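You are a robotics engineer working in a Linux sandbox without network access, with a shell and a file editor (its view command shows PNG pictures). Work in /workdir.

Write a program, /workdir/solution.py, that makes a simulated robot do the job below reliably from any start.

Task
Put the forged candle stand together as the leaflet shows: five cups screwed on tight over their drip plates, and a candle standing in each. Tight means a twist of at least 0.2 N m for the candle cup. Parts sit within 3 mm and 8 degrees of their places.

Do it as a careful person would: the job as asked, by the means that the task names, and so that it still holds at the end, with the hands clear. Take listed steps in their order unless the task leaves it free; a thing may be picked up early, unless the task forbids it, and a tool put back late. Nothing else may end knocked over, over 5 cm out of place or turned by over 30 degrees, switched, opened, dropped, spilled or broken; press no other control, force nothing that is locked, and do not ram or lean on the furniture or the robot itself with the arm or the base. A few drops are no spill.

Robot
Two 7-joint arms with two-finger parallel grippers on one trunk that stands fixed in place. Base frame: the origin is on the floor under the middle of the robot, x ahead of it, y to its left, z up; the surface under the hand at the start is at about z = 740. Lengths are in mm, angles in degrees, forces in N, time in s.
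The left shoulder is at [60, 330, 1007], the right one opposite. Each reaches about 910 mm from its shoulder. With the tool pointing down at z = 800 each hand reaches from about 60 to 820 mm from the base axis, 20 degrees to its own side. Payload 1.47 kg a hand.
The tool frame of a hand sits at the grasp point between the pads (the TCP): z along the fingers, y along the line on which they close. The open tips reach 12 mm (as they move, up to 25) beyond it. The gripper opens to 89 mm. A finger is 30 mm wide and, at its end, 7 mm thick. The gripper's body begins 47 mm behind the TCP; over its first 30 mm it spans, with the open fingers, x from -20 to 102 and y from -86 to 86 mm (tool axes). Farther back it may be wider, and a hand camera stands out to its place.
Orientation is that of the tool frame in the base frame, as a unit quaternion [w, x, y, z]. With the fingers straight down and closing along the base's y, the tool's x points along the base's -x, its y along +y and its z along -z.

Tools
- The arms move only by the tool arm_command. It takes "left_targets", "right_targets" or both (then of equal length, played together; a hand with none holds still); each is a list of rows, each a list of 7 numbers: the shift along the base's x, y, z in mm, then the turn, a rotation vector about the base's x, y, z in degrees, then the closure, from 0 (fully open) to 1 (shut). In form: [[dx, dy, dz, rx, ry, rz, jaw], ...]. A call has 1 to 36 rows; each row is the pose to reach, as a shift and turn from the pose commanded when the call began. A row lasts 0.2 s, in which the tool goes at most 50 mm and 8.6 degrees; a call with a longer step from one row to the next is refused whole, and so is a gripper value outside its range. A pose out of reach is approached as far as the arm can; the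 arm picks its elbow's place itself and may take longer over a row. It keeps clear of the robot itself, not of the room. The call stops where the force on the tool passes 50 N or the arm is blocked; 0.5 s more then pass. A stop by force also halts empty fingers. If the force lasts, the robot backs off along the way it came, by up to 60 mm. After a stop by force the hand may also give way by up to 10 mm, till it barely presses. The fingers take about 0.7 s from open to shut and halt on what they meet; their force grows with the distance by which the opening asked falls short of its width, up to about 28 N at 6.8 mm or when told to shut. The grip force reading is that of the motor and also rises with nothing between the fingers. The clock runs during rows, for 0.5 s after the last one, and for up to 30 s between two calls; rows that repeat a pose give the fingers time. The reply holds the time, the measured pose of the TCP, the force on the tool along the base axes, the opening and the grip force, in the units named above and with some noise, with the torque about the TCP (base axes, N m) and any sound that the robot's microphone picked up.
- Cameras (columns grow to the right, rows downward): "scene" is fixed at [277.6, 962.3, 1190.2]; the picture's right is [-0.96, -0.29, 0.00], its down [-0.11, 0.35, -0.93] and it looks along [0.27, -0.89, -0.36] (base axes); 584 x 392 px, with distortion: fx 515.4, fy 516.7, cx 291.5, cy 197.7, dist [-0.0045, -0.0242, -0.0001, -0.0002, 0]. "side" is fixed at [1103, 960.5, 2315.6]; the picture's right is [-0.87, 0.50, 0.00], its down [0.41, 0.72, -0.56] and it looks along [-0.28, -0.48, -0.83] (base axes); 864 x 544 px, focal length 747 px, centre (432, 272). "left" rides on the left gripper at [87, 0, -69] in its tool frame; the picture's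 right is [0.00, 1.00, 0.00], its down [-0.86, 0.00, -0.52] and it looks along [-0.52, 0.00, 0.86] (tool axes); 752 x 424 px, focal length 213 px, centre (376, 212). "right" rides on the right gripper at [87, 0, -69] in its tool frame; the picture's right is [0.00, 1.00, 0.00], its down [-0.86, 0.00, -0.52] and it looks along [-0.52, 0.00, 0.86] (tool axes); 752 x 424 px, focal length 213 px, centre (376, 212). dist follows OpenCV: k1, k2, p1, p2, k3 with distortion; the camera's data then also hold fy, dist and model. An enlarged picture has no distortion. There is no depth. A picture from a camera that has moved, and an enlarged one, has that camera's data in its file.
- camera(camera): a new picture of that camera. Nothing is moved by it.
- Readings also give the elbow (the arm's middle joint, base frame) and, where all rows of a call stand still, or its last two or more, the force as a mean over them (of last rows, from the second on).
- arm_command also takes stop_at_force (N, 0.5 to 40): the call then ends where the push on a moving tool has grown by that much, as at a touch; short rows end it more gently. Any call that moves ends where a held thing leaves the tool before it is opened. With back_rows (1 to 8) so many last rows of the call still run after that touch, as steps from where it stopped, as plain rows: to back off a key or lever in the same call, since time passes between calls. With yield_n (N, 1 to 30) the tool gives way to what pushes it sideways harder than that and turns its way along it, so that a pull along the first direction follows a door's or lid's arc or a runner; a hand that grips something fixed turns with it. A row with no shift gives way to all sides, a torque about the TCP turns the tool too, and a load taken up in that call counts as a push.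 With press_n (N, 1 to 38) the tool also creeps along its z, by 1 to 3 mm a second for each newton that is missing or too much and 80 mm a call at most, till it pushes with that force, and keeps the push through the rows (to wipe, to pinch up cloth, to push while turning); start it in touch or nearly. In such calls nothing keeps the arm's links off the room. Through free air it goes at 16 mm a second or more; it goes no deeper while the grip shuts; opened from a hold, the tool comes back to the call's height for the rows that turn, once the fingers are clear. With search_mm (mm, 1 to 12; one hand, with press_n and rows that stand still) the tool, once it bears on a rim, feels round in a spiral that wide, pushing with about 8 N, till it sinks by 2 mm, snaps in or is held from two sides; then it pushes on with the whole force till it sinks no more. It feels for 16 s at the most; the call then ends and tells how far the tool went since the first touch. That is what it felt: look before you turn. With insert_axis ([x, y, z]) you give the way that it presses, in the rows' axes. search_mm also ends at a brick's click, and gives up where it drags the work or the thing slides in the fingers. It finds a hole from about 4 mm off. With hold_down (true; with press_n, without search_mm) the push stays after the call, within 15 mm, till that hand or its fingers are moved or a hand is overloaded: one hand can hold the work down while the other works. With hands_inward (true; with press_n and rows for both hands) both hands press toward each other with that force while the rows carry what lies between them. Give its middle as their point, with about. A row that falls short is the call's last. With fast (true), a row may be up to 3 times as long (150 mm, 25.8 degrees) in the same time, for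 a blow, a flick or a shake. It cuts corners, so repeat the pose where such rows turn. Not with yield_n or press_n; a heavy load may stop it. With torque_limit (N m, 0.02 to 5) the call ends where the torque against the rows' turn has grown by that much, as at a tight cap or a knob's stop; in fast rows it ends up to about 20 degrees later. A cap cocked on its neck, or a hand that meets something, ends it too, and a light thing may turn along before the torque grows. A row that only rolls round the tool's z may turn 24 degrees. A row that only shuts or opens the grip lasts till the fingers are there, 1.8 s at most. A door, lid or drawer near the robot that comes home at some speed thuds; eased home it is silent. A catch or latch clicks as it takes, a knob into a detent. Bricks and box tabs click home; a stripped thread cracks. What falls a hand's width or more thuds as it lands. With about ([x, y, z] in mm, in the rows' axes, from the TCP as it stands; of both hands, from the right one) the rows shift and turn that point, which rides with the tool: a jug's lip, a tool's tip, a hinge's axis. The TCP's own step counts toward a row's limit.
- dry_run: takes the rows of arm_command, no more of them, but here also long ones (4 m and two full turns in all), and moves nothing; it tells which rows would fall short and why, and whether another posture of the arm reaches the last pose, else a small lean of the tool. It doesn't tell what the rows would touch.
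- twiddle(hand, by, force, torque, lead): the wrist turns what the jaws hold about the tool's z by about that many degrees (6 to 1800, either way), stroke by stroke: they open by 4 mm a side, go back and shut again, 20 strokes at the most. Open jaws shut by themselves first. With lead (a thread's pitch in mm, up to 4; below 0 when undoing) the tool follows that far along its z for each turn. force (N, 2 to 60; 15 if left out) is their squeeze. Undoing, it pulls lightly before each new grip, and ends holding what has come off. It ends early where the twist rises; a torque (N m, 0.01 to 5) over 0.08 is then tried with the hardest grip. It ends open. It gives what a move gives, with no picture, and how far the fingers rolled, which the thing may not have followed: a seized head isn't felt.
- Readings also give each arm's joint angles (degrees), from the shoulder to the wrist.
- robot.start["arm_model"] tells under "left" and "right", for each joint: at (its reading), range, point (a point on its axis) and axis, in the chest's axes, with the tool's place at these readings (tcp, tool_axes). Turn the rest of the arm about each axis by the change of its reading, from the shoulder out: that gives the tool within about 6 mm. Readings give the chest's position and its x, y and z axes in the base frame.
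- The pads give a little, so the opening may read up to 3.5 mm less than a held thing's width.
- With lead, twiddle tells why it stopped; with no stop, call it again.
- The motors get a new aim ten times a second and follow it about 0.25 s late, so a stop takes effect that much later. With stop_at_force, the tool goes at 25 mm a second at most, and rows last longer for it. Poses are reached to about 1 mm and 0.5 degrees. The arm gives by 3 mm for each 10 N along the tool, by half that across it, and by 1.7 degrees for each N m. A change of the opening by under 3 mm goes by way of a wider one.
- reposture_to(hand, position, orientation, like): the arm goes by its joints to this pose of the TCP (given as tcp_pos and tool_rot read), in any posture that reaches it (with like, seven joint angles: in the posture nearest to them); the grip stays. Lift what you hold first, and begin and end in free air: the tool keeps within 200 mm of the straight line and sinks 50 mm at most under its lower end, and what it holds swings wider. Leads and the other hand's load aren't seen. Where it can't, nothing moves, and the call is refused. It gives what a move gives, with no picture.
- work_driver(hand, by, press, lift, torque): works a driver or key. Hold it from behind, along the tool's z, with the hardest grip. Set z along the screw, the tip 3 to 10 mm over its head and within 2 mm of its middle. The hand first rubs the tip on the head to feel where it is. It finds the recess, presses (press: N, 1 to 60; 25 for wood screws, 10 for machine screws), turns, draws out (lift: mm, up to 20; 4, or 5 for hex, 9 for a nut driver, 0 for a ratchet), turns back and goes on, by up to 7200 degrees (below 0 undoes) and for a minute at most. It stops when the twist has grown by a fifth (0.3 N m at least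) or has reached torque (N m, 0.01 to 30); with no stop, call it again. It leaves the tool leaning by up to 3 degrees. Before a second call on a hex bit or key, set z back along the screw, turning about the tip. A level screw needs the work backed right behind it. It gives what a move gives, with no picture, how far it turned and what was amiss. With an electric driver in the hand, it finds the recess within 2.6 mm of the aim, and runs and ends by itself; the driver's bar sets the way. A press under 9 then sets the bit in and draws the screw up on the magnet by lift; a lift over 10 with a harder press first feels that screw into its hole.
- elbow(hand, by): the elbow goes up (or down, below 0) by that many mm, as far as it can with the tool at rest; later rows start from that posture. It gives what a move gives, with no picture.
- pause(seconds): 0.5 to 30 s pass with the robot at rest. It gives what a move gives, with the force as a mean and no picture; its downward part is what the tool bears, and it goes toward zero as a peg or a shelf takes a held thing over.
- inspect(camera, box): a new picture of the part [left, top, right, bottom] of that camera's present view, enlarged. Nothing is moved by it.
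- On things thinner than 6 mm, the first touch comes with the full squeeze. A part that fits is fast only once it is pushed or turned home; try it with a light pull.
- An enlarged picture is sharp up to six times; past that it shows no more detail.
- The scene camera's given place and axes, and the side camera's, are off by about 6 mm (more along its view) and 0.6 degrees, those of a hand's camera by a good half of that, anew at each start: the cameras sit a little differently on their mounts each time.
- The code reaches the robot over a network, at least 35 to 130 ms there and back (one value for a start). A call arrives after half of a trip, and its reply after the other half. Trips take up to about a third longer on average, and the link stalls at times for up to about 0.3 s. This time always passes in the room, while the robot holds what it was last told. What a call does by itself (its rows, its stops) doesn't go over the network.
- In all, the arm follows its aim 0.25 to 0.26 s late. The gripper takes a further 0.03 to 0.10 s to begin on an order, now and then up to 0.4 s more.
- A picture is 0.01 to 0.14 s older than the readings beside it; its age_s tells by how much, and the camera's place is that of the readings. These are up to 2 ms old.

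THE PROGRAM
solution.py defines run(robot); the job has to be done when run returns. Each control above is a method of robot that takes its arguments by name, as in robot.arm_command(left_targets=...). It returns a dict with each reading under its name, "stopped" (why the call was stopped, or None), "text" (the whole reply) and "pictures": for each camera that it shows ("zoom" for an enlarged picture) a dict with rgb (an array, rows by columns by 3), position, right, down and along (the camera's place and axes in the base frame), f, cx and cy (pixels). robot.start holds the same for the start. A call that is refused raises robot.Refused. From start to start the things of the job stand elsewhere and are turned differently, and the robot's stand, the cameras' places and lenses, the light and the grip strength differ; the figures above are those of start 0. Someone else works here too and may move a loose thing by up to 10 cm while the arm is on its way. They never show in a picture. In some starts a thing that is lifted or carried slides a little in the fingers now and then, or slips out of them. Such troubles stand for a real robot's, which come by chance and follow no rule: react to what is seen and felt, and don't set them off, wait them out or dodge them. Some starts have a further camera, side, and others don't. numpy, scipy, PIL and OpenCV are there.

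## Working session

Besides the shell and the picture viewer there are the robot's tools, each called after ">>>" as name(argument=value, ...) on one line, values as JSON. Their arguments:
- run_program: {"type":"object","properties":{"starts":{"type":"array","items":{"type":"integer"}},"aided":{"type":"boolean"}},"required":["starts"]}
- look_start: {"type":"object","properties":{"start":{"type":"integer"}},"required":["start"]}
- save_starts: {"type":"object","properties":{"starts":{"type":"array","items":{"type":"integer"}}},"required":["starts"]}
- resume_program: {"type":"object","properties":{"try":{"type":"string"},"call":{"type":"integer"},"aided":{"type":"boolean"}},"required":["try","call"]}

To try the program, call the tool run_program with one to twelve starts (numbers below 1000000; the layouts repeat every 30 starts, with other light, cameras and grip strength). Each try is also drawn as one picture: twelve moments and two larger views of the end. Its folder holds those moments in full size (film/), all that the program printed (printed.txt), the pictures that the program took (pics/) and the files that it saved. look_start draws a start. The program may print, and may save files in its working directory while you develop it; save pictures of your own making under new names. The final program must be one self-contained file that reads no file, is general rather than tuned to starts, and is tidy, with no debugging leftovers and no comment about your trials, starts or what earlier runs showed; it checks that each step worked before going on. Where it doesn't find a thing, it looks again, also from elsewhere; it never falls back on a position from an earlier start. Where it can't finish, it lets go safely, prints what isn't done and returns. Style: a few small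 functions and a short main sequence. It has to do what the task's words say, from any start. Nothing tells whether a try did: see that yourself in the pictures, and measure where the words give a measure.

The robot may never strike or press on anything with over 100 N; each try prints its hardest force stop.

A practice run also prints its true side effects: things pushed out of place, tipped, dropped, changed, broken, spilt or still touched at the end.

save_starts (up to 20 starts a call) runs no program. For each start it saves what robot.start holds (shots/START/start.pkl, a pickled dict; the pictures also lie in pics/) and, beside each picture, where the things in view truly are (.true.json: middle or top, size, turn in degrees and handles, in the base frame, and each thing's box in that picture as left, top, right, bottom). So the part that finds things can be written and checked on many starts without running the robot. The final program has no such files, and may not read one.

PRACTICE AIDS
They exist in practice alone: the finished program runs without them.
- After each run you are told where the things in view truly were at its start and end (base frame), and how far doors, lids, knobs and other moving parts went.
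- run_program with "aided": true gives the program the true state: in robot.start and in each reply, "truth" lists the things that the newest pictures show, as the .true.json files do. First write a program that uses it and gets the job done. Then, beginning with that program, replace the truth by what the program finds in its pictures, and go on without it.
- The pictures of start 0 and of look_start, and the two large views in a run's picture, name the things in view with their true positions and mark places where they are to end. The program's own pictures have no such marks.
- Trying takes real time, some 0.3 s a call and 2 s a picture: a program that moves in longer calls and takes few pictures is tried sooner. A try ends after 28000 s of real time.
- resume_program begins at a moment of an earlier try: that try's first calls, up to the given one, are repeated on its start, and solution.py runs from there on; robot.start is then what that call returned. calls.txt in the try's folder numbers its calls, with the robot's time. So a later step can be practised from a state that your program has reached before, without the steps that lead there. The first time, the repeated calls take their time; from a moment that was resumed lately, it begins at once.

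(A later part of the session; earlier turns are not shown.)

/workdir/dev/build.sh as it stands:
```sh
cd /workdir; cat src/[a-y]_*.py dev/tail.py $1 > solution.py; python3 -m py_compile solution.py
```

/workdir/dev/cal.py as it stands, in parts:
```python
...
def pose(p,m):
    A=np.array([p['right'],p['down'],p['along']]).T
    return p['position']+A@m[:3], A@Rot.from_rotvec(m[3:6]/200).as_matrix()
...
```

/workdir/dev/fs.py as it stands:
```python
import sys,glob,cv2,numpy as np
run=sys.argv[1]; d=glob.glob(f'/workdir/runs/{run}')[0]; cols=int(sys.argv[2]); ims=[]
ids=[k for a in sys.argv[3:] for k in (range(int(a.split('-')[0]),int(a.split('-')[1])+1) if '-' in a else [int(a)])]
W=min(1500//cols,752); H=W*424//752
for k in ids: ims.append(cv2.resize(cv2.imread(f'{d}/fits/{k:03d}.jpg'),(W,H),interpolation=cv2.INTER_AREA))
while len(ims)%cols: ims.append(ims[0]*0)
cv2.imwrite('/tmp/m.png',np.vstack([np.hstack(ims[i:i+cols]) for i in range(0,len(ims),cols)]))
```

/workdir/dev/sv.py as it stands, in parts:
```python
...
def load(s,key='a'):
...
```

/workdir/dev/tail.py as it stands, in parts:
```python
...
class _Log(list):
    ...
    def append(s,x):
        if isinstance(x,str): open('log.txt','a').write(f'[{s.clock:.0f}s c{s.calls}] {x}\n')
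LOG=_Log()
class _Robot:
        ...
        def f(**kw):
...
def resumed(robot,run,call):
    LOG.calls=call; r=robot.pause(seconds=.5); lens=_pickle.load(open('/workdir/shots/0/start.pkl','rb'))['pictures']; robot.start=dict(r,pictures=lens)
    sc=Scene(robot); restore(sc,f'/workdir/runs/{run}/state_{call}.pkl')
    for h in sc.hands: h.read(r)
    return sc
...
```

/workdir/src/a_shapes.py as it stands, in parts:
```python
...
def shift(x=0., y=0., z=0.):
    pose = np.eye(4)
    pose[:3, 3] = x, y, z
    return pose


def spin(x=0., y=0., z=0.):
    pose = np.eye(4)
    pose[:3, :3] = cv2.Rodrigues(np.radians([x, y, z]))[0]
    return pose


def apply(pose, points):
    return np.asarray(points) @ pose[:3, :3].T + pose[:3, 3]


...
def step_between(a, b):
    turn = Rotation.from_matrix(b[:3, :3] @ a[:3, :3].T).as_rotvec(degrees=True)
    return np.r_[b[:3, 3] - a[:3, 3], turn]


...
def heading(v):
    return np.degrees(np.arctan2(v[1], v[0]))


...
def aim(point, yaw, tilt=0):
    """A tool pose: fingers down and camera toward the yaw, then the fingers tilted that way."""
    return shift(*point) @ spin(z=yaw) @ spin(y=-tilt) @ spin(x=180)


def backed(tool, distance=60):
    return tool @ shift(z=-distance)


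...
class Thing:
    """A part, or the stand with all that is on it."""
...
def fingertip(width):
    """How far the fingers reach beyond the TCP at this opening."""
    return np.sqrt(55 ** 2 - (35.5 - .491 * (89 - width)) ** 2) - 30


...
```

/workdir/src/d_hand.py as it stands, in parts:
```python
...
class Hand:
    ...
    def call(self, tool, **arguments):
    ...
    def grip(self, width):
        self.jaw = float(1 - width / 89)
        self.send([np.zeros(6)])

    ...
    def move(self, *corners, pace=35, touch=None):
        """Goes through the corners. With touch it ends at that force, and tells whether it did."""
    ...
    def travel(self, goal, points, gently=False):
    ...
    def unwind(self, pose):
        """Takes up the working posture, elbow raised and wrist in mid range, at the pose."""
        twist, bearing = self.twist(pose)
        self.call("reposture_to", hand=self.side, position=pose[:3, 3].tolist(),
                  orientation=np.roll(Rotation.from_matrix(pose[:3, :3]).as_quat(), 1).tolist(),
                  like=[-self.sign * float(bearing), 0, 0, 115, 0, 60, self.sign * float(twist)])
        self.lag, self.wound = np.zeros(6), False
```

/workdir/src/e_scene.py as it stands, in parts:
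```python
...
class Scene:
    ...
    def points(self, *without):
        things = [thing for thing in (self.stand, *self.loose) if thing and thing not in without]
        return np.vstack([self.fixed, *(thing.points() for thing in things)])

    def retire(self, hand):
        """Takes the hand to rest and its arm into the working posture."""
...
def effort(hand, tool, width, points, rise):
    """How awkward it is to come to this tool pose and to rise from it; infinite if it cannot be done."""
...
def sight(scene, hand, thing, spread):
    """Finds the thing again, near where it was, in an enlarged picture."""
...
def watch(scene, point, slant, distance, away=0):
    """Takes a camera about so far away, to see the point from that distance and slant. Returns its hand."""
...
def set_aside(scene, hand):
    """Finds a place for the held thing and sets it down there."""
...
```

>>> run_program(starts=[60,61,62,63,64,65,66,67])

```text
start 60: the program ran to its end; ended at 287 s after 137 calls; force stops 0; side effects: cs stem is still touched; picture: runs/049_start60/film.png
truly, at the start (base frame, mm): candle stand foot middle [687.0, 2.0, 840.0], turned -68.0 degrees; twisted sleeve middle [898.0, 204.0, 771.0], turned 28.0 degrees; long scrolled arm middle [771.0, 278.0, 768.0], turned -87.0 degrees; brass collar middle [511.0, 71.0, 753.0], turned -136.0 degrees; short scrolled arm middle [679.0, 440.0, 765.0], turned 91.0 degrees; bright spindle middle [688.0, 252.0, 763.0], turned 15.0 degrees; drip plate middle [585.0, -196.0, 760.0], turned -60.0 degrees; candle middle [521.0, 377.0, 791.0], turned -88.0 degrees; drip plate middle [631.0, -274.0, 760.0], turned -60.0 degrees; candle middle [523.0, 321.0, 791.0], turned -88.0 degrees; drip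 plate middle [676.0, -351.0, 760.0], turned -60.0 degrees; candle middle [525.0, 265.0, 791.0], turned -88.0 degrees; drip plate middle [677.0, -195.0, 760.0], turned -60.0 degrees; candle middle [527.0, 209.0, 791.0], turned -88.0 degrees; drip plate middle [722.0, -272.0, 760.0], turned -60.0 degrees; candle middle [529.0, 153.0, 791.0], turned -88.0 degrees
truly, at the end (base frame, mm): candle stand foot middle [397.0, -61.0, 840.0], turned -69.0 degrees; twisted sleeve middle [283.0, 565.0, 1027.0], turned 103.0 degrees; long scrolled arm middle [771.0, 278.0, 768.0], turned -87.0 degrees; brass collar middle [511.0, 71.0, 753.0], turned -136.0 degrees; short scrolled arm middle [679.0, 440.0, 765.0], turned 91.0 degrees; bright spindle middle [688.0, 252.0, 763.0], turned 15.0 degrees; drip plate middle [585.0, -196.0, 760.0], turned -60.0 degrees; candle middle [521.0, 377.0, 791.0], turned -88.0 degrees; drip plate middle [631.0, -274.0, 760.0], turned -60.0 degrees; candle middle [523.0, 321.0, 791.0], turned -88.0 degrees; drip plate middle [676.0, -351.0, 760.0], turned -60.0 degrees; candle middle [525.0, 265.0, 791.0], turned -88.0 degrees; drip plate middle [677.0, -195.0, 760.0], turned -60.0 degrees; candle middle [527.0, 209.0, 791.0], turned -88.0 degrees; drip plate middle [722.0, -272.0, 760.0], turned -60.0 degrees; candle middle [529.0, 153.0, 791.0], turned -88.0 degrees
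Trouble: the post is not where it was
Trouble: the stand is not where it was
Trouble: the left hand refused: it found no way there; nothing moved
Trouble: the left hand refused: it found no way there; nothing moved
Trouble: the left hand refused: it found no way there; nothing moved
given up

start 61: the program ran to its end; ended at 1696 s after 693 calls; force stops 0; side effects: none; picture: runs/049_start61/film.png
truly, at the start (base frame, mm): candle stand foot middle [791.0, 110.0, 840.0], turned -178.0 degrees; twisted sleeve middle [498.0, 43.0, 771.0], turned -47.0 degrees; long scrolled arm middle [937.0, 344.0, 768.0], turned -43.0 degrees; brass collar middle [604.0, 325.0, 753.0], turned 87.0 degrees; short scrolled arm middle [740.0, 350.0, 765.0], turned -91.0 degrees; bright spindle middle [639.0, 199.0, 763.0], turned 106.0 degrees; drip plate middle [700.0, -189.0, 760.0], turned -92.0 degrees; candle middle [402.0, 385.0, 791.0], turned -65.0 degrees; drip plate middle [697.0, -279.0, 760.0], turned -92.0 degrees; candle middle [426.0, 335.0, 791.0], turned -65.0 degrees; drip plate middle [694.0, -369.0, 760.0], turned -92.0 degrees; candle middle [450.0, 284.0, 791.0], turned -65.0 degrees; drip plate middle [778.0, -236.0, 760.0], turned -92.0 degrees; candle middle [473.0, 233.0, 791.0], turned -65.0 degrees; drip plate middle [776.0, -326.0, 760.0], turned -92.0 degrees; candle middle [497.0, 182.0, 791.0], turned -65.0 degrees
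truly, at the end (base frame, mm): candle stand foot middle [463.0, -5.0, 840.0], turned -177.0 degrees; twisted sleeve middle [464.0, -4.0, 795.0], turned -81.0 degrees; long scrolled arm middle [463.0, -4.0, 854.0], turned 3.0 degrees; brass collar middle [463.0, -5.0, 855.0], turned 44.0 degrees; short scrolled arm middle [463.0, -4.0, 893.0], turned 93.0 degrees; bright spindle middle [462.0, -4.0, 907.0], turned 80.0 degrees; drip plate middle [463.0, -5.0, 934.0], turned -69.0 degrees; candle middle [463.0, -5.0, 990.0], turned -157.0 degrees; drip plate middle [458.0, 83.0, 912.0], turned -42.0 degrees; candle middle [459.0, 83.0, 968.0], turned -62.0 degrees; drip plate middle [338.0, -9.0, 876.0], turned -43.0 degrees; candle middle [467.0, -92.0, 968.0], turned -90.0 degrees; drip plate middle [466.0, -92.0, 912.0], turned -178.0 degrees; candle middle [588.0, 2.0, 932.0], turned 180.0 degrees; drip plate middle [587.0, 1.0, 876.0], turned 108.0 degrees; candle middle [338.0, -10.0, 932.0], turned -47.0 degrees
Trouble: the cup left the fingers
Trouble: the candle left the fingers
Trouble: the candle left the fingers
The candle stand is together.

start 62: the program ran to its end; ended at 1581 s after 640 calls; force stops 0; side effects: none; picture: runs/049_start62/film.png
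truly, at the start (base frame, mm): candle stand foot middle [652.0, 157.0, 840.0], turned 94.0 degrees; twisted sleeve middle [674.0, 590.0, 771.0], turned -167.0 degrees; long scrolled arm middle [902.0, 215.0, 768.0], turned -152.0 degrees; brass collar middle [611.0, 312.0, 753.0], turned -21.0 degrees; short scrolled arm middle [687.0, 453.0, 765.0], turned -92.0 degrees; bright spindle middle [487.0, 239.0, 763.0], turned -80.0 degrees; drip plate middle [721.0, -32.0, 760.0], turned -108.0 degrees; candle middle [497.0, 575.0, 791.0], turned -83.0 degrees; drip plate middle [692.0, -118.0, 760.0], turned -108.0 degrees; candle middle [504.0, 520.0, 791.0], turned -83.0 degrees; drip plate middle [664.0, -203.0, 760.0], turned -108.0 degrees; candle middle [510.0, 464.0, 791.0], turned -83.0 degrees; drip plate middle [783.0, -100.0, 760.0], turned -108.0 degrees; candle middle [517.0, 408.0, 791.0], turned -83.0 degrees; drip plate middle [754.0, -185.0, 760.0], turned -108.0 degrees; candle middle [523.0, 353.0, 791.0], turned -83.0 degrees
truly, at the end (base frame, mm): candle stand foot middle [380.0, 60.0, 840.0], turned 93.0 degrees; twisted sleeve middle [379.0, 60.0, 795.0], turned 81.0 degrees; long scrolled arm middle [380.0, 60.0, 854.0], turned 93.0 degrees; brass collar middle [380.0, 60.0, 855.0], turned -63.0 degrees; short scrolled arm middle [380.0, 60.0, 893.0], turned -177.0 degrees; bright spindle middle [380.0, 60.0, 907.0], turned -107.0 degrees; drip plate middle [380.0, 60.0, 934.0], turned -120.0 degrees; candle middle [380.0, 60.0, 990.0], turned -7.0 degrees; drip plate middle [467.0, 65.0, 912.0], turned -90.0 degrees; candle middle [467.0, 64.0, 968.0], turned -170.0 degrees; drip plate middle [293.0, 56.0, 912.0], turned -75.0 degrees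; candle middle [293.0, 55.0, 968.0], turned 161.0 degrees; drip plate middle [372.0, 184.0, 876.0], turned -89.0 degrees; candle middle [386.0, -65.0, 932.0], turned 160.0 degrees; drip plate middle [386.0, -64.0, 876.0], turned -87.0 degrees; candle middle [373.0, 185.0, 932.0], turned 73.0 degrees
Trouble: the cup left the fingers
Trouble: the candle left the fingers
Trouble: the candle left the fingers
The candle stand is together.

start 63: the program ran to its end; ended at 1957 s after 837 calls; force stops 0; side effects: none; picture: runs/049_start63/film.png
truly, at the start (base frame, mm): candle stand foot middle [687.0, 111.0, 840.0], turned 35.0 degrees; twisted sleeve middle [599.0, 603.0, 771.0], turned 129.0 degrees; long scrolled arm middle [886.0, 373.0, 768.0], turned -17.0 degrees; brass collar middle [537.0, 508.0, 753.0], turned -111.0 degrees; short scrolled arm middle [899.0, 193.0, 765.0], turned -62.0 degrees; bright spindle middle [700.0, 306.0, 763.0], turned -2.0 degrees; drip plate middle [700.0, -51.0, 760.0], turned -108.0 degrees; candle middle [398.0, 447.0, 791.0], turned -83.0 degrees; drip plate middle [671.0, -136.0, 760.0], turned -108.0 degrees; candle middle [405.0, 391.0, 791.0], turned -83.0 degrees; drip plate middle [643.0, -221.0, 760.0], turned -108.0 degrees; candle middle [412.0, 336.0, 791.0], turned -83.0 degrees; drip plate middle [762.0, -119.0, 760.0], turned -108.0 degrees; candle middle [419.0, 280.0, 791.0], turned -83.0 degrees; drip plate middle [733.0, -204.0, 760.0], turned -108.0 degrees; candle middle [426.0, 224.0, 791.0], turned -83.0 degrees
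truly, at the end (base frame, mm): candle stand foot middle [401.0, -63.0, 840.0], turned 33.0 degrees; twisted sleeve middle [400.0, -63.0, 795.0], turned 25.0 degrees; long scrolled arm middle [401.0, -63.0, 854.0], turned 33.0 degrees; brass collar middle [401.0, -63.0, 855.0], turned 177.0 degrees; short scrolled arm middle [401.0, -63.0, 893.0], turned -58.0 degrees; bright spindle middle [401.0, -63.0, 907.0], turned -58.0 degrees; drip plate middle [354.0, 11.0, 912.0], turned -57.0 degrees; candle middle [401.0, -63.0, 990.0], turned -178.0 degrees; drip plate middle [401.0, -62.0, 934.0], turned -91.0 degrees; candle middle [354.0, 12.0, 968.0], turned 175.0 degrees; drip plate middle [448.0, -136.0, 912.0], turned -152.0 degrees; candle middle [448.0, -137.0, 968.0], turned -96.0 degrees; drip plate middle [506.0, 4.0, 876.0], turned -106.0 degrees; candle middle [506.0, 5.0, 932.0], turned -81.0 degrees; drip plate middle [296.0, -131.0, 876.0], turned -61.0 degrees; candle middle [296.0, -131.0, 932.0], turned -35.0 degrees
Trouble: the fingers missed the cup
Trouble: the cup left the fingers
Trouble: the cup is not where it was
Trouble: the cup is not where it was
Trouble: the candle left the fingers
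Trouble: the candle left the fingers
The candle stand is together.

start 64: the program ran to its end; ended at 1485 s after 631 calls; force stops 0; side effects: none; picture: runs/049_start64/film.png
truly, at the start (base frame, mm): candle stand foot middle [653.0, 112.0, 840.0], turned -164.0 degrees; twisted sleeve middle [646.0, 412.0, 771.0], turned 76.0 degrees; long scrolled arm middle [765.0, 380.0, 768.0], turned -89.0 degrees; brass collar middle [395.0, 363.0, 753.0], turned -76.0 degrees; short scrolled arm middle [706.0, 438.0, 765.0], turned -89.0 degrees; bright spindle middle [821.0, 253.0, 763.0], turned -65.0 degrees; drip plate middle [687.0, -80.0, 760.0], turned -100.0 degrees; candle middle [545.0, 507.0, 791.0], turned -91.0 degrees; drip plate middle [671.0, -169.0, 760.0], turned -100.0 degrees; candle middle [544.0, 451.0, 791.0], turned -91.0 degrees; drip plate middle [655.0, -257.0, 760.0], turned -100.0 degrees; candle middle [543.0, 395.0, 791.0], turned -91.0 degrees; drip plate middle [758.0, -139.0, 760.0], turned -100.0 degrees; candle middle [542.0, 339.0, 791.0], turned -91.0 degrees; drip plate middle [741.0, -228.0, 760.0], turned -100.0 degrees; candle middle [541.0, 283.0, 791.0], turned -91.0 degrees
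truly, at the end (base frame, mm): candle stand foot middle [420.0, -19.0, 840.0], turned -163.0 degrees; twisted sleeve middle [420.0, -19.0, 795.0], turned 12.0 degrees; long scrolled arm middle [420.0, -19.0, 854.0], turned -164.0 degrees; brass collar middle [420.0, -19.0, 855.0], turned -125.0 degrees; short scrolled arm middle [420.0, -19.0, 893.0], turned 106.0 degrees; bright spindle middle [420.0, -19.0, 907.0], turned -106.0 degrees; drip plate middle [420.0, -19.0, 934.0], turned -69.0 degrees; candle middle [420.0, -19.0, 990.0], turned -110.0 degrees; drip plate middle [395.0, 65.0, 912.0], turned -55.0 degrees; candle middle [396.0, 66.0, 968.0], turned 177.0 degrees; drip plate middle [444.0, -103.0, 912.0], turned -39.0 degrees; candle middle [444.0, -104.0, 968.0], turned -179.0 degrees; drip plate middle [539.0, 15.0, 876.0], turned -104.0 degrees; candle middle [540.0, 16.0, 932.0], turned 173.0 degrees; drip plate middle [300.0, -54.0, 876.0], turned -99.0 degrees; candle middle [299.0, -54.0, 932.0], turned -104.0 degrees
Trouble: the cup left the fingers
Trouble: the candle left the fingers
Trouble: the candle left the fingers
The candle stand is together.

start 65: the program ran to its end; ended at 1903 s after 777 calls; force stops 0; side effects: none; picture: runs/049_start65/film.png
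truly, at the start (base frame, mm): candle stand foot middle [676.0, 1.0, 840.0], turned 144.0 degrees; twisted sleeve middle [503.0, -44.0, 771.0], turned -177.0 degrees; long scrolled arm middle [866.0, 119.0, 768.0], turned 97.0 degrees; brass collar middle [459.0, 340.0, 753.0], turned -77.0 degrees; short scrolled arm middle [676.0, 259.0, 765.0], turned 58.0 degrees; bright spindle middle [687.0, 403.0, 763.0], turned -71.0 degrees; drip plate middle [690.0, -188.0, 760.0], turned -82.0 degrees; candle middle [525.0, 432.0, 791.0], turned -90.0 degrees; drip plate middle [703.0, -277.0, 760.0], turned -82.0 degrees; candle middle [525.0, 376.0, 791.0], turned -90.0 degrees; drip plate middle [715.0, -366.0, 760.0], turned -82.0 degrees; candle middle [525.0, 320.0, 791.0], turned -90.0 degrees; drip plate middle [775.0, -221.0, 760.0], turned -82.0 degrees; candle middle [525.0, 264.0, 791.0], turned -90.0 degrees; drip plate middle [788.0, -310.0, 760.0], turned -82.0 degrees; candle middle [525.0, 208.0, 791.0], turned -90.0 degrees
truly, at the end (base frame, mm): candle stand foot middle [420.0, -78.0, 840.0], turned 143.0 degrees; twisted sleeve middle [420.0, -78.0, 795.0], turned -174.0 degrees; long scrolled arm middle [420.0, -78.0, 854.0], turned 143.0 degrees; brass collar middle [420.0, -78.0, 855.0], turned -138.0 degrees; short scrolled arm middle [420.0, -78.0, 893.0], turned -127.0 degrees; bright spindle middle [420.0, -78.0, 907.0], turned -124.0 degrees; drip plate middle [420.0, -78.0, 934.0], turned -52.0 degrees; candle middle [474.0, -8.0, 968.0], turned -142.0 degrees; drip plate middle [473.0, -8.0, 912.0], turned -44.0 degrees; candle middle [366.0, -148.0, 968.0], turned 172.0 degrees; drip plate middle [367.0, -148.0, 912.0], turned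 -60.0 degrees; candle middle [420.0, -78.0, 990.0], turned -97.0 degrees; drip plate middle [519.0, -153.0, 876.0], turned -89.0 degrees; candle middle [519.0, -153.0, 932.0], turned -82.0 degrees; drip plate middle [320.0, -3.0, 876.0], turned -7.0 degrees; candle middle [321.0, -2.0, 932.0], turned -97.0 degrees
Trouble: the cup left the fingers
Trouble: the candle left the fingers
Trouble: the candle left the fingers
Trouble: no hand can take the candle
The candle stand is together.

start 66: the program ran to its end; ended at 1646 s after 677 calls; force stops 0; side effects: none; picture: runs/049_start66/film.png
truly, at the start (base frame, mm): candle stand foot middle [754.0, 64.0, 840.0], turned -180.0 degrees; twisted sleeve middle [768.0, 248.0, 771.0], turned -9.0 degrees; long scrolled arm middle [822.0, 335.0, 768.0], turned 180.0 degrees; brass collar middle [584.0, 85.0, 753.0], turned -42.0 degrees; short scrolled arm middle [647.0, 490.0, 765.0], turned 89.0 degrees; bright spindle middle [445.0, 348.0, 763.0], turned -76.0 degrees; drip plate middle [627.0, -71.0, 760.0], turned -86.0 degrees; candle middle [513.0, 444.0, 791.0], turned -85.0 degrees; drip plate middle [634.0, -161.0, 760.0], turned -86.0 degrees; candle middle [518.0, 388.0, 791.0], turned -85.0 degrees; drip plate middle [641.0, -251.0, 760.0], turned -86.0 degrees; candle middle [523.0, 332.0, 791.0], turned -85.0 degrees; drip plate middle [710.0, -110.0, 760.0], turned -86.0 degrees; candle middle [528.0, 276.0, 791.0], turned -85.0 degrees; drip plate middle [717.0, -200.0, 760.0], turned -86.0 degrees; candle middle [533.0, 220.0, 791.0], turned -85.0 degrees
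truly, at the end (base frame, mm): candle stand foot middle [424.0, 40.0, 840.0], turned 179.0 degrees; twisted sleeve middle [425.0, 39.0, 795.0], turned -54.0 degrees; long scrolled arm middle [424.0, 40.0, 854.0], turned 179.0 degrees; brass collar middle [424.0, 39.0, 855.0], turned -80.0 degrees; short scrolled arm middle [424.0, 39.0, 893.0], turned -91.0 degrees; bright spindle middle [424.0, 39.0, 907.0], turned -137.0 degrees; drip plate middle [424.0, 39.0, 934.0], turned -101.0 degrees; candle middle [424.0, 40.0, 990.0], turned 29.0 degrees; drip plate middle [426.0, 127.0, 912.0], turned -40.0 degrees; candle middle [426.0, 127.0, 968.0], turned -72.0 degrees; drip plate middle [300.0, 41.0, 876.0], turned -55.0 degrees; candle middle [422.0, -49.0, 968.0], turned -85.0 degrees; drip plate middle [422.0, -49.0, 912.0], turned -55.0 degrees; candle middle [549.0, 39.0, 932.0], turned -68.0 degrees; drip plate middle [549.0, 38.0, 876.0], turned -70.0 degrees; candle middle [299.0, 42.0, 932.0], turned -1.0 degrees
Trouble: the cup left the fingers
Trouble: the candle left the fingers
Trouble: the candle left the fingers
The candle stand is together.

start 67: the program ran to its end; ended at 1620 s after 704 calls; force stops 0; side effects: none; picture: runs/049_start67/film.png
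truly, at the start (base frame, mm): candle stand foot middle [586.0, 27.0, 840.0], turned 167.0 degrees; twisted sleeve middle [744.0, 49.0, 771.0], turned 78.0 degrees; long scrolled arm middle [826.0, 263.0, 768.0], turned 91.0 degrees; brass collar middle [610.0, 189.0, 753.0], turned -153.0 degrees; short scrolled arm middle [659.0, 374.0, 765.0], turned 119.0 degrees; bright spindle middle [593.0, 504.0, 763.0], turned 27.0 degrees; drip plate middle [548.0, -146.0, 760.0], turned -89.0 degrees; candle middle [396.0, 357.0, 791.0], turned -79.0 degrees; drip plate middle [550.0, -236.0, 760.0], turned -89.0 degrees; candle middle [407.0, 302.0, 791.0], turned -79.0 degrees; drip plate middle [552.0, -326.0, 760.0], turned -89.0 degrees; candle middle [418.0, 247.0, 791.0], turned -79.0 degrees; drip plate middle [629.0, -189.0, 760.0], turned -89.0 degrees; candle middle [429.0, 192.0, 791.0], turned -79.0 degrees; drip plate middle [631.0, -279.0, 760.0], turned -89.0 degrees; candle middle [440.0, 137.0, 791.0], turned -79.0 degrees
truly, at the end (base frame, mm): candle stand foot middle [429.0, -20.0, 840.0], turned 167.0 degrees; twisted sleeve middle [428.0, -20.0, 795.0], turned 64.0 degrees; long scrolled arm middle [429.0, -20.0, 854.0], turned 167.0 degrees; brass collar middle [429.0, -19.0, 855.0], turned -176.0 degrees; short scrolled arm middle [429.0, -20.0, 893.0], turned 76.0 degrees; bright spindle middle [429.0, -19.0, 907.0], turned -32.0 degrees; drip plate middle [429.0, -19.0, 934.0], turned -102.0 degrees; candle middle [429.0, -20.0, 990.0], turned 138.0 degrees; drip plate middle [408.0, -105.0, 912.0], turned -57.0 degrees; candle middle [450.0, 65.0, 968.0], turned -62.0 degrees; drip plate middle [308.0, 8.0, 876.0], turned -59.0 degrees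; candle middle [408.0, -105.0, 968.0], turned 76.0 degrees; drip plate middle [449.0, 66.0, 912.0], turned -56.0 degrees; candle middle [551.0, -49.0, 932.0], turned -77.0 degrees; drip plate middle [550.0, -49.0, 876.0], turned -59.0 degrees; candle middle [308.0, 9.0, 932.0], turned 148.0 degrees
Trouble: the cup left the fingers
Trouble: no clear way for the right hand
Trouble: the candle left the fingers
Trouble: the candle left the fingers
The candle stand is together.
```

```bash
cd /workdir; grep -v "fixture" runs/049_start60/log.txt | cut -c1-170; tail -22 runs/049_start60/moves.txt | sed 's/ T=\[[^]]*\]//' | cut -c1-230; tail -14 runs/049_start60/calls.txt | tr '\n' ';'
```

```text
[0s c0] free_hands  cpu 0
[66s c39] stand 0.85
[73s c41]   fit#0 look_down_post 0.11 at [694.2  -0.7 740. ] moved [ 6.3 -2.8  0.   0.   0.   0. ]
[73s c41]   turned 0.06 yaw -26.9
[73s c41] TROUBLE the post is not where it was
[73s c41] free_hands  cpu 6
[138s c79] stand 0.82
[157s c81]   fit#1 look_down_post 1.32 at [741.2 -10.8 740. ] moved [-1.  -0.1  0.   0.   0.   0. ]
[157s c81]   turned 0.93 yaw -68.7
[157s c81] found 20 of 20 lacking {} lowest candle [522 320 747] 1 1.14*; cup [ 411 -250  741] 2 1.33*
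[157s c81] bring_foot_in  cpu 23
[157s c81] take cup right [444.6  46.9 778.7] yaw 45 tilt 0
[179s c84]   fit#2 sight 0.92 at [443.8  46.6 740. ] moved [-0.7 -0.3  0.   0.   0.   0. ]
[184s c88] put_down cup at [394.9 258.7 740. ] lean 0 [394.9 258.7 778.7] yaw 60 tilt 0
[187s c90]   fit#3 check_hold 0.92 at [394.3 259.1 772.5] moved [-0.1 -0.1 -0.3  0.2 -0.   0.1]
[192s c94] take cup right [518.3 -12.8 778.7] yaw 30 tilt 0
[198s c97]   fit#4 sight 0.90 at [517.5 -13.1 740. ] moved [-0.8 -0.3  0.   0.   0.   0. ]
[203s c101] put_down cup at [ 515.1 -366.2  740. ] lean 0 [ 515.1 -366.2  778.7] yaw 0 tilt 0
[206s c103]   fit#5 check_hold 1.03 at [ 516.1 -367.2  775.7] moved [ 0.6  0.  -0.1  0.   0.   0.5]
[212s c107] take foot left [738.3  -3.1 859.6] yaw -69 tilt 55
[247s c113]   fit#6 sight 0.93 at [742.4 -10.2 740. ] moved [1.2 0.5 0.  0.  0.  0. ]
[262s c121]   fit#7 sight 1.12 at [397.5 -61.3 740. ] moved [ 0.6 -1.3  0.   0.   0.   0. ]
[265s c123]   fit#8 look_down_post 1.20 at [397.6 -61.7 740. ] moved [ 0.1 -0.5  0.   0.   0.   0. ]
[265s c123]   turned 1.40 yaw -68.8
[265s c123] mount sleeve cpu 30
[265s c123] take sleeve left [892.1 205.9 812.3] yaw -15 tilt 45
[271s c126]   fit#9 sight 0.92 at [898.1 204.4 740. ] moved [-0.2  0.1  0.   0.   0.   0. ]
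[281s c132]   fit#10 check_hold 1.07 at [387.8 -47.1 963. ] moved [ 1.8 -2.   2.7 -2.3 -1.9  0.3]
[281s c132]   fit#11 line_up 0.25 at [397.7 -61.  740. ] moved [0.1 0.7 0.  0.  0.  0. ]
[281s c132] TROUBLE the stand is not where it was
[281s c132] free_hands  cpu 30
[287s c134] TROUBLE the left hand refused: it found no way there; nothing moved
[287s c134] free_hands  cpu 30
[287s c134] TROUBLE the left hand refused: it found no way there; nothing moved
[287s c134] free_hands  cpu 30
[287s c134] TROUBLE the left hand refused: it found no way there; nothing moved
[287s c134] end cpu 30 rss 315
[212s c107] right n=3 [ 0.2  0.1 50.   0.   0.   0.   0.5] -> [514.6, -365.6, 828.4] w=44.2 F=[0.7, -0.6, -0.6] q=[  6  10 -10 130   2  41  -6] 
[215s c108] right n=13 [-214.7 -213.7  231.     0.    -0.2  -49.6    0.5] -> [300.2, -577.7, 1061.8] w=44.2 F=[1.0, -0.6, 0.5] q=[-17 -29 -23 126 -11  81  15] 
[245s c110] left n=22 [ 420.  -537.8 -165.6  -10.6  -64.5 -107.7    0.9] -> [718.0, 41.9, 894.9] w=8.1 F=[-0.8, -0.5, -0.1] q=[   4   39   15   90   68   37 -107] 
[246s c111] left n=1 [ 0.6  0.2 -0.3  0.  -0.1 -0.   0.9] -> [719.1, 43.1, 894.8] w=8.1 F=[0.3, 0.3, 0.0] q=[   4   39   15   90   67   37 -107] 
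[247s c112] left n=1 [0.  0.  0.  0.  0.  0.  0.7] -> [719.0, 43.1, 894.9] w=28.5 F=[-0.3, 0.0, 0.3] q=[   4   39   15   90   68   36 -108] 
[248s c114] left n=1 [  7.2 -15.1 -11.6   0.1   0.5   0.    0.7] -> [726.8, 26.7, 882.7] w=28.5 F=[0.1, 0.6, -1.0] q=[   6   43   15   86   67   36 -106] 
[250s c115] left n=2 [ 11.9 -30.2 -22.9  -0.   -0.1   0.    0.7] -> [738.4, -2.4, 858.1] w=28.5 F=[-0.2, 0.8, 0.9] q=[   8   49   15   80   66   33 -105] 
[251s c116] left n=1 [0. 0. 0. 0. 0. 0. 1.] -> [738.4, -2.4, 858.0] w=8.0 F=[0.7, 0.6, 1.2] q=[   8   49   15   80   66   33 -105] 
[256s c117] left n=22 [-215.1  -31.4    0.6    0.1    0.1   -0.     1. ] -> [530.1, -29.9, 857.8] w=8.0 F=[9.4, 2.9, -2.8] q=[   4   22   31  121  106   21 -139] 
[259s c118] left n=13 [-133.8  -22.6    2.    -0.5    0.    -0.7    1. ] -> [393.8, -52.6, 858.3] w=8.0 F=[6.4, 0.1, -6.0] q=[  11    8   35  139  134   23 -153] 
[260s c119] left n=1 [0.  0.  0.  0.  0.  0.  0.7] -> [393.7, -52.5, 858.2] w=24.2 F=[-1.0, 0.7, 0.0] q=[  11    8   35  139  134   23 -153] 
[262s c120] left n=3 [-16.3  38.1  27.9   0.    0.2  -0.1   0.7] -> [374.4, -18.9, 890.6] w=24.2 F=[1.0, 0.6, 0.2] q=[  10   -7   34  148  123   28 -138] 
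[265s c122] left n=10 [-20.7  32.4  97.8  50.1  23.2   8.5   0.7] -> [353.5, 13.4, 987.0] w=24.2 F=[-0.2, 0.0, 1.3] q=[-10 -14  52 122  12  67 -22] 
[270s c124] left n=18 [ 497.2  203.4 -133.   -28.1  -36.7   42.6    0.7] -> [850.1, 216.1, 854.4] w=24.2 F=[0.2, 0.3, 0.2] q=[ -4  54  15  79 -16   4   0] 
[271s c125] left n=1 [0.  0.  0.  0.  0.  0.  0.4] -> [850.1, 216.0, 854.5] w=49.9 F=[0.0, 0.2, 0.2] q=[ -4  54  15  79 -16   4   0] 
[272s c127] left n=1 [ 13.5  -3.2 -14.1  -0.    0.2  -0.    0.4] -> [865.7, 212.9, 842.6] w=49.9 F=[0.5, 0.6, 1.0] q=[ -3  58  15  72 -16   6  -1] 
[274s c128] left n=2 [ 26.9  -7.2 -28.8  -0.   -0.    0.    0.4] -> [892.2, 205.9, 811.5] w=49.9 F=[0.3, 0.4, 0.3] q=[ -1  69  15  58 -15  11  -3] 
[275s c129] left n=1 [0. 0. 0. 0. 0. 0. 1.] -> [892.1, 205.8, 811.2] w=29.4 F=[-0.3, -0.7, -0.7] q=[ -1  69  15  58 -15  11  -3] 
[277s c130] left n=3 [ 0.5 -0.1 34.3 -0.   0.1 -0.1  1. ] -> [892.3, 205.3, 845.1] w=29.4 F=[0.0, 0.8, -2.5] q=[ -2  65  16  59 -14  13  -3] 
[281s c131] left n=19 [-510.5 -246.3  187.5   -0.     0.   -38.6    1. ] -> [382.0, -40.5, 1032.8] w=29.4 F=[-0.1, -0.2, -2.1] q=[-102   24  148  147  -27   11   14] 
[282s c133] left n=3 [ 0.2  0.1 39.6  0.1  0.2  0.1  1. ] -> [381.7, -40.4, 1073.4] w=29.4 F=[0.2, -0.4, -2.5] q=[-101   28  149  142  -26   19   14] 
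[287s c134] left n=20 [-82.4 620.1 -12.9   1.8  50.9  97.6   1. ] -> [298.7, 583.6, 1059.7] w=29.4 F=[0.1, 0.4, -2.7] q=[-153   49  131  124  -34   93   38] 
121 261.7 s inspect;122 265.4 s arm_command;123 265.4 s inspect;124 270.0 s arm_command;125 271.1 s arm_command;126 271.2 s inspect;127 272.0 s arm_command;128 274.2 s arm_command;129 275.3 s arm_command;130 276.7 s arm_command;131 281.1 s arm_command;132 281.1 s inspect;133 282.4 s arm_command;134 287.1 s arm_command;
```

```bash
cd /workdir; for r in runs/049_start6[1-7]; do grep -h "TEST\|shove" $r/log.txt | cut -c1-170; done
```

```text
[1668s c685] TEST shove from [463.7  -1.2 740. ] by [-10.4 -38.6   0. ] z axis [ 6.8 -1.8 -7.1] y axis [ 6.8 -1.8  7.1]
[1681s c688] TEST stopped True F [-0.2  0.2 -0.5] miss [ 8.6 35.4  1.1  2.3 -0.6  2.8]
[1550s c630] TEST shove from [379.4  59.9 740. ] by [28.3 28.3  0. ] z axis [ 1.1  3.9 -9.1] y axis [2.4 8.8 4.1]
[1569s c634] TEST stopped True F [-2.6 -4.   4.9] miss [-25.5 -24.8   1.1  -0.3   0.2  -0.3]
[1936s c829] TEST shove from [400.8 -60.2 740. ] by [-10.4 -38.6   0. ] z axis [-1.1 -3.9 -9.1] y axis [-2.4 -8.8  4.1]
[1948s c832] TEST stopped True F [ 0.3 -0.6 -0.5] miss [ 7.1 36.1  1.3  1.3 -0.1  1.4]
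[1467s c623] TEST shove from [420.2 -18.6 740. ] by [40.  69.3  0. ] z axis [ 0.   4.1 -9.1] y axis [-0.  -9.1 -4.1]
[1477s c626] TEST stopped True F [-2.2 -3.5  4.6] miss [-39.  -67.   -0.8  -0.3  -0.2  -0.6]
[1678s c656] shove candle by [-20.7  77.3   0. ] from [358.7  11.1 779.9] tilt 33
[1886s c769] TEST shove from [418.8 -79.8 740. ] by [ 0. 40.  0.] z axis [ 0.   4.1 -9.1] y axis [-0.  -9.1 -4.1]
[1895s c772] TEST stopped True F [-0.2  1.3  0.9] miss [  0.8 -35.2   1.3  -0.7  -0.1  -0.4]
[1617s c667] TEST shove from [422.1  42.4 740. ] by [ 56.6 -56.6   0. ] z axis [ 1.1 -3.9 -9.1] y axis [ 2.4 -8.8  4.1]
[1633s c671] TEST stopped True F [0.  0.  0.5] miss [-53.1  55.1  -2.5   1.8   1.2   1.5]
[1591s c694] TEST shove from [427.  -21.6 740. ] by [28.3 28.3  0. ] z axis [ 2.9  2.9 -9.1] y axis [-6.5 -6.5 -4.1]
[1608s c698] TEST stopped True F [-0.2  0.1  0.1] miss [-27.4 -24.8  -1.2  -1.4   1.4  -1.4]
```

```bash
cd /workdir; python3 dev/fs.py 049_start60 2 10 11; cat > dev/x_push.py <<'E'

def experiment(robot):
    sc=resumed(robot,'049_start60',134); h=sc.hands[0]
    d=_pickle.load(open('/workdir/runs/049_start60/fits/010.pkl','rb')); h.held=Thing('sleeve',d[7]); h.hold=np.linalg.inv(d[3]['tool'])@d[7]
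    def q(r): return np.round(r['left_joint angles'])
    LOG.append(f'q {q(h.call("pause",seconds=.5))}')
    def attempt(name,f):
        try: f(); r=h.call('pause',seconds=.5); LOG.append(f'X {name} ok {q(r)} {r["left_elbow"]} {h.pose[:3,3]}'); return True
        except Trouble as t: LOG.append(f'X {name} {t}')
    if not attempt('unwind',lambda:h.unwind(h.rest)):
        attempt('elbow',lambda:LOG.append(h.call('elbow',hand='left',by=300)['text'][-200:]))
        attempt('unwind',lambda:h.unwind(h.rest))
    h.wound=False; set_aside(sc,h)
    for g in sc.hands: sc.retire(g); g.grip(0)
    k=0
    for slant,yaw,height,width in ((spin(),90,2,0),(spin(x=24),90,2,0),(spin(x=24),90,.7,0),(spin(x=35),90,1.5,24),(spin(x=45),0,2,0),(spin(y=-33),90,2,0)):
        sign=1 if k%2==0 else -1; k+=1; g=sc.hands[sign>0]; along=np.array([0,sign,0.]); g.grip(width)
        tips=np.array([(x,y,fingertip(width)) for x in (-15.5,15.5) for y in (-7-width/2,-width/2,width/2,7+width/2)])
        best=None
        for yy in (yaw,yaw+180):
            for sl in (slant,np.linalg.inv(slant) if abs(slant[0,0]-1)<1e-6 else slant):
                tool=aim((0,0,0),heading(along)+yy)@sl; c=apply(tool,tips); hh=c[:,2]-c[:,2].min(); low=c[hh<1].mean(0)
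                lead=(c[hh<8]@along).max(); tool=shift(*-low-(lead-low@along)*along)@tool
                rear=sc.stand.pose[:3,3]-80*along+(0,0,height); start=shift(*rear-8*along)@tool
                cost=effort(g,start,width,sc.points(sc.stand),30)-50*(tool[:3,2]@along)
                if best is None or cost<best[0]: best=cost,start
        if best[0]==np.inf: LOG.append('X none'); k+=1; continue
        start=best[1]; LOG.append(f'X push z {start[:3,2]*10} y {start[:3,1]*10} h {height} w {width}')
        try:
            sc.travel(g,backed(start)); g.move(start,touch=5)
            for dist,pace in ((11,1),(14,1),(18,1),(24,2),(45,35)):
                goal=shift(*dist*along)@start; st=g.move(goal,pace=pace,touch=30); LOG.append(f'X   {dist} stop {st} F {g.force} miss {step_between(goal,g.pose)} w {g.width}')
                if st: break
        except Trouble as t: LOG.append(f'X {t}')
        g.move(backed(g.pose),pace=20); old=sc.stand.pose; sc.stand.pose=shift(*along*max((g.pose-backed(start))[:3,3]@along-10,0))@old
        w=watch(sc,sc.stand.pose[:3,3]+(0,0,20),25,260); sight(sc,w,sc.stand,(15,15,0,0,0,0)); LOG.append(f'X   moved {(sc.stand.pose-old)[:3,3]}')
E
sh dev/build.sh dev/x_push.py
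```

```text
(no output)
```

View /tmp/m.png

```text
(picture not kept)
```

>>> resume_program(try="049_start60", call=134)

```text
start 60: the program ran to its end; ended at 669 s after 87 calls; force stops 1, the hardest at 50 N; side effects: none; picture: runs/050_start60/film.png
truly, at the start (base frame, mm): candle stand foot middle [687.0, 2.0, 840.0], turned -68.0 degrees; twisted sleeve middle [898.0, 204.0, 771.0], turned 28.0 degrees; long scrolled arm middle [771.0, 278.0, 768.0], turned -87.0 degrees; brass collar middle [511.0, 71.0, 753.0], turned -136.0 degrees; short scrolled arm middle [679.0, 440.0, 765.0], turned 91.0 degrees; bright spindle middle [688.0, 252.0, 763.0], turned 15.0 degrees; drip plate middle [585.0, -196.0, 760.0], turned -60.0 degrees; candle middle [521.0, 377.0, 791.0], turned -88.0 degrees; drip plate middle [631.0, -274.0, 760.0], turned -60.0 degrees; candle middle [523.0, 321.0, 791.0], turned -88.0 degrees; drip plate middle [676.0, -351.0, 760.0], turned -60.0 degrees; candle middle [525.0, 265.0, 791.0], turned -88.0 degrees; drip plate middle [677.0, -195.0, 760.0], turned -60.0 degrees; candle middle [527.0, 209.0, 791.0], turned -88.0 degrees; drip plate middle [722.0, -272.0, 760.0], turned -60.0 degrees; candle middle [529.0, 153.0, 791.0], turned -88.0 degrees
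truly, at the end (base frame, mm): candle stand foot middle [396.0, -71.0, 840.0], turned -64.0 degrees; twisted sleeve middle [489.0, 568.0, 771.0], turned 74.0 degrees; long scrolled arm middle [771.0, 278.0, 768.0], turned -87.0 degrees; brass collar middle [511.0, 71.0, 753.0], turned -136.0 degrees; short scrolled arm middle [679.0, 440.0, 765.0], turned 91.0 degrees; bright spindle middle [688.0, 252.0, 763.0], turned 15.0 degrees; drip plate middle [585.0, -196.0, 760.0], turned -60.0 degrees; candle middle [521.0, 377.0, 791.0], turned -88.0 degrees; drip plate middle [631.0, -274.0, 760.0], turned -60.0 degrees; candle middle [523.0, 321.0, 791.0], turned -88.0 degrees; drip plate middle [676.0, -351.0, 760.0], turned -60.0 degrees; candle middle [525.0, 265.0, 791.0], turned -88.0 degrees; drip plate middle [677.0, -195.0, 760.0], turned -60.0 degrees; candle middle [527.0, 209.0, 791.0], turned -88.0 degrees; drip plate middle [722.0, -272.0, 760.0], turned -60.0 degrees; candle middle [529.0, 153.0, 791.0], turned -88.0 degrees
```

```bash
cd /workdir; grep -v "fit#" runs/050_start60/log.txt | cut -c1-220
```

```text
[289s c136] q [-153.   49.  131.  124.  -34.   93.   38.]
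[289s c136] X unwind the left hand refused: it found no way there; nothing moved
[290s c137] right_joint angles: [-45.4, -25.9, -0.5, 126.5, -0.4, 79.3, 4.1]
right_elbow: [4.6, -271.6, 1293.3]
chest position: [-0.0, -0.1, 1006.9]
chest axes: [[1.0, 0.0, 0.0], [0.0, 1.0, 0.0], [0.0, 0.0, 1.0]]
[291s c138] X elbow ok [-168.   39.  138.  125.  -25.   86.   28.] [-86.2, 394.5, 1260.5] [ 299.3  583.8 1059.5]
[291s c138] X unwind the left hand refused: it found no way there; nothing moved
[291s c139] put_down sleeve at [491.6 571.6 740.9] lean 3 [483.7 566.5 810.5] yaw 30 tilt 45
[310s c151] X push z [ -0.  -0. -10.] y [ -0. -10.   0.] h 2 w 0
[337s c154] X   11 stop False F [ -3.2 -16.7   9.9] miss [-0.1 -7.5  0.9 -0.5 -0.1 -0.5] w 0.1
[340s c155] X   14 stop True F [ 0.5 -0.3  0.3] miss [ 1.2 -4.3 -0.6  0.2  0.2  0.1] w 0.1
[366s c158] X   moved [-1.5  8.3  0. ]
[367s c159] X push z [ 0.  -4.1 -9.1] y [ 0.  -9.1  4.1] h 2 w 0
[402s c164] X   11 stop False F [-0.4  3.4  1.6] miss [-0.8  0.6 -0.  -0.3 -0.  -0. ] w 0.0
[404s c165] X   14 stop False F [-1.1  7.5  2.4] miss [-0.8  3.4  0.1  0.2  0.1  0.1] w 0.0
[406s c166] X   18 stop False F [-4.2 17.5  7.8] miss [0.4 5.2 0.5 0.5 0.4 0.2] w 0.0
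[408s c167] NOTE stopped in row 6 (left hand): the force on the tool passed its limit at 50 N (the readings are from after the stop); the commanded pose is now the measured one
[408s c167] X   24 stop False F [ 0.  -0.7  0.5] miss [ 1.2  0.7  1.5  0.1 -0.2 -0.2] w 2.9
[409s c168] X   45 stop True F [-1.1  2.   1. ] miss [ 1.3 20.5  0.9  0.5  0.2  0.5] w 0.0
[422s c171] X   moved [  2.4 -14.6   0. ]
[423s c172] X push z [-0.  -4.1 -9.1] y [-0.  -9.1  4.1] h 0.7 w 0
[430s c174] X no clear way for the right hand
[454s c177] X   moved [-1.9  0.9  0. ]
[455s c178] X push z [ 0.  -5.7 -8.2] y [ 0.  -8.2  5.7] h 1.5 w 24
[490s c183] X   11 stop False F [ 0.4 -0.1  0.7] miss [ 0.3  0.7 -0.5 -0.1  0.1 -0. ] w 24.3
[491s c184] X   14 stop False F [ 0.3  3.9 -0.1] miss [ 0.3  3.2 -0.3  0.3  0.1  0.1] w 24.7
[493s c185] X   18 stop False F [-1.1 15.5  5.8] miss [0.2 6.1 0.2 0.8 0.1 0.4] w 26.4
[495s c186] X   24 stop True F [-1.2  0.5  5.7] miss [-0.4  4.8 -0.1 -0.2  0.   0.1] w 33.8
[523s c189] X   moved [ 2.2 -7.9  0. ]
[524s c190] X push z [-7.1  0.  -7.1] y [ 7.1 -0.  -7.1] h 2 w 0
[560s c196] X   11 stop False F [-1.8 -4.5  2.8] miss [ 0.7 -2.4  1.1 -0.3  0.   0.1] w 0.1
[562s c197] X   14 stop False F [ -1.9 -11.    5.3] miss [ 0.7 -5.1  1.1 -0.7  0.2 -0. ] w 0.1
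[565s c198] X   18 stop False F [ -0.7 -19.6   8.8] miss [ 2.4 -4.4  0.8 -0.2 -0.3 -0.1] w 0.1
[566s c199] X   24 stop False F [  2.8 -20.2   9.9] miss [ 2.5 -2.4  0.5 -0.  -0.1  0.1] w 0.1
[568s c200] X   45 stop False F [  2.8 -18.4   7. ] miss [ 0.9 -1.3 -0.6 -0.1  0.   0.2] w 0.1
[593s c204] X   moved [-1. 41.  0.]
[594s c205] X push z [ 5.4  0.  -8.4] y [ 0. 10.  0.] h 2 w 0
[633s c212] X   11 stop False F [0.4 4.  2. ] miss [ 0.3  1.8 -0.3  0.1 -0.4  0.3] w 0.0
[635s c213] X   14 stop False F [-2.4  9.7  3.5] miss [ 0.4  4.4 -0.3  0.4 -0.1  0.2] w 0.0
[637s c214] X   18 stop False F [-1.2 14.4  3.2] miss [ 0.9  3.7 -0.7  0.8  0.4  0.5] w 0.0
[638s c215] X   24 stop False F [-0.8 13.   1.8] miss [ 0.3 -0.  -1.5  0.   0.2 -0.1] w 0.0
[640s c216] X   45 stop False F [ 1.   9.2 -4.5] miss [-0.3  0.6 -2.5 -0.2 -0.  -0.2] w 0.0
[669s c219] X   moved [ -1.3 -36.9   0. ]
[669s c219] end cpu 13 rss 142
```

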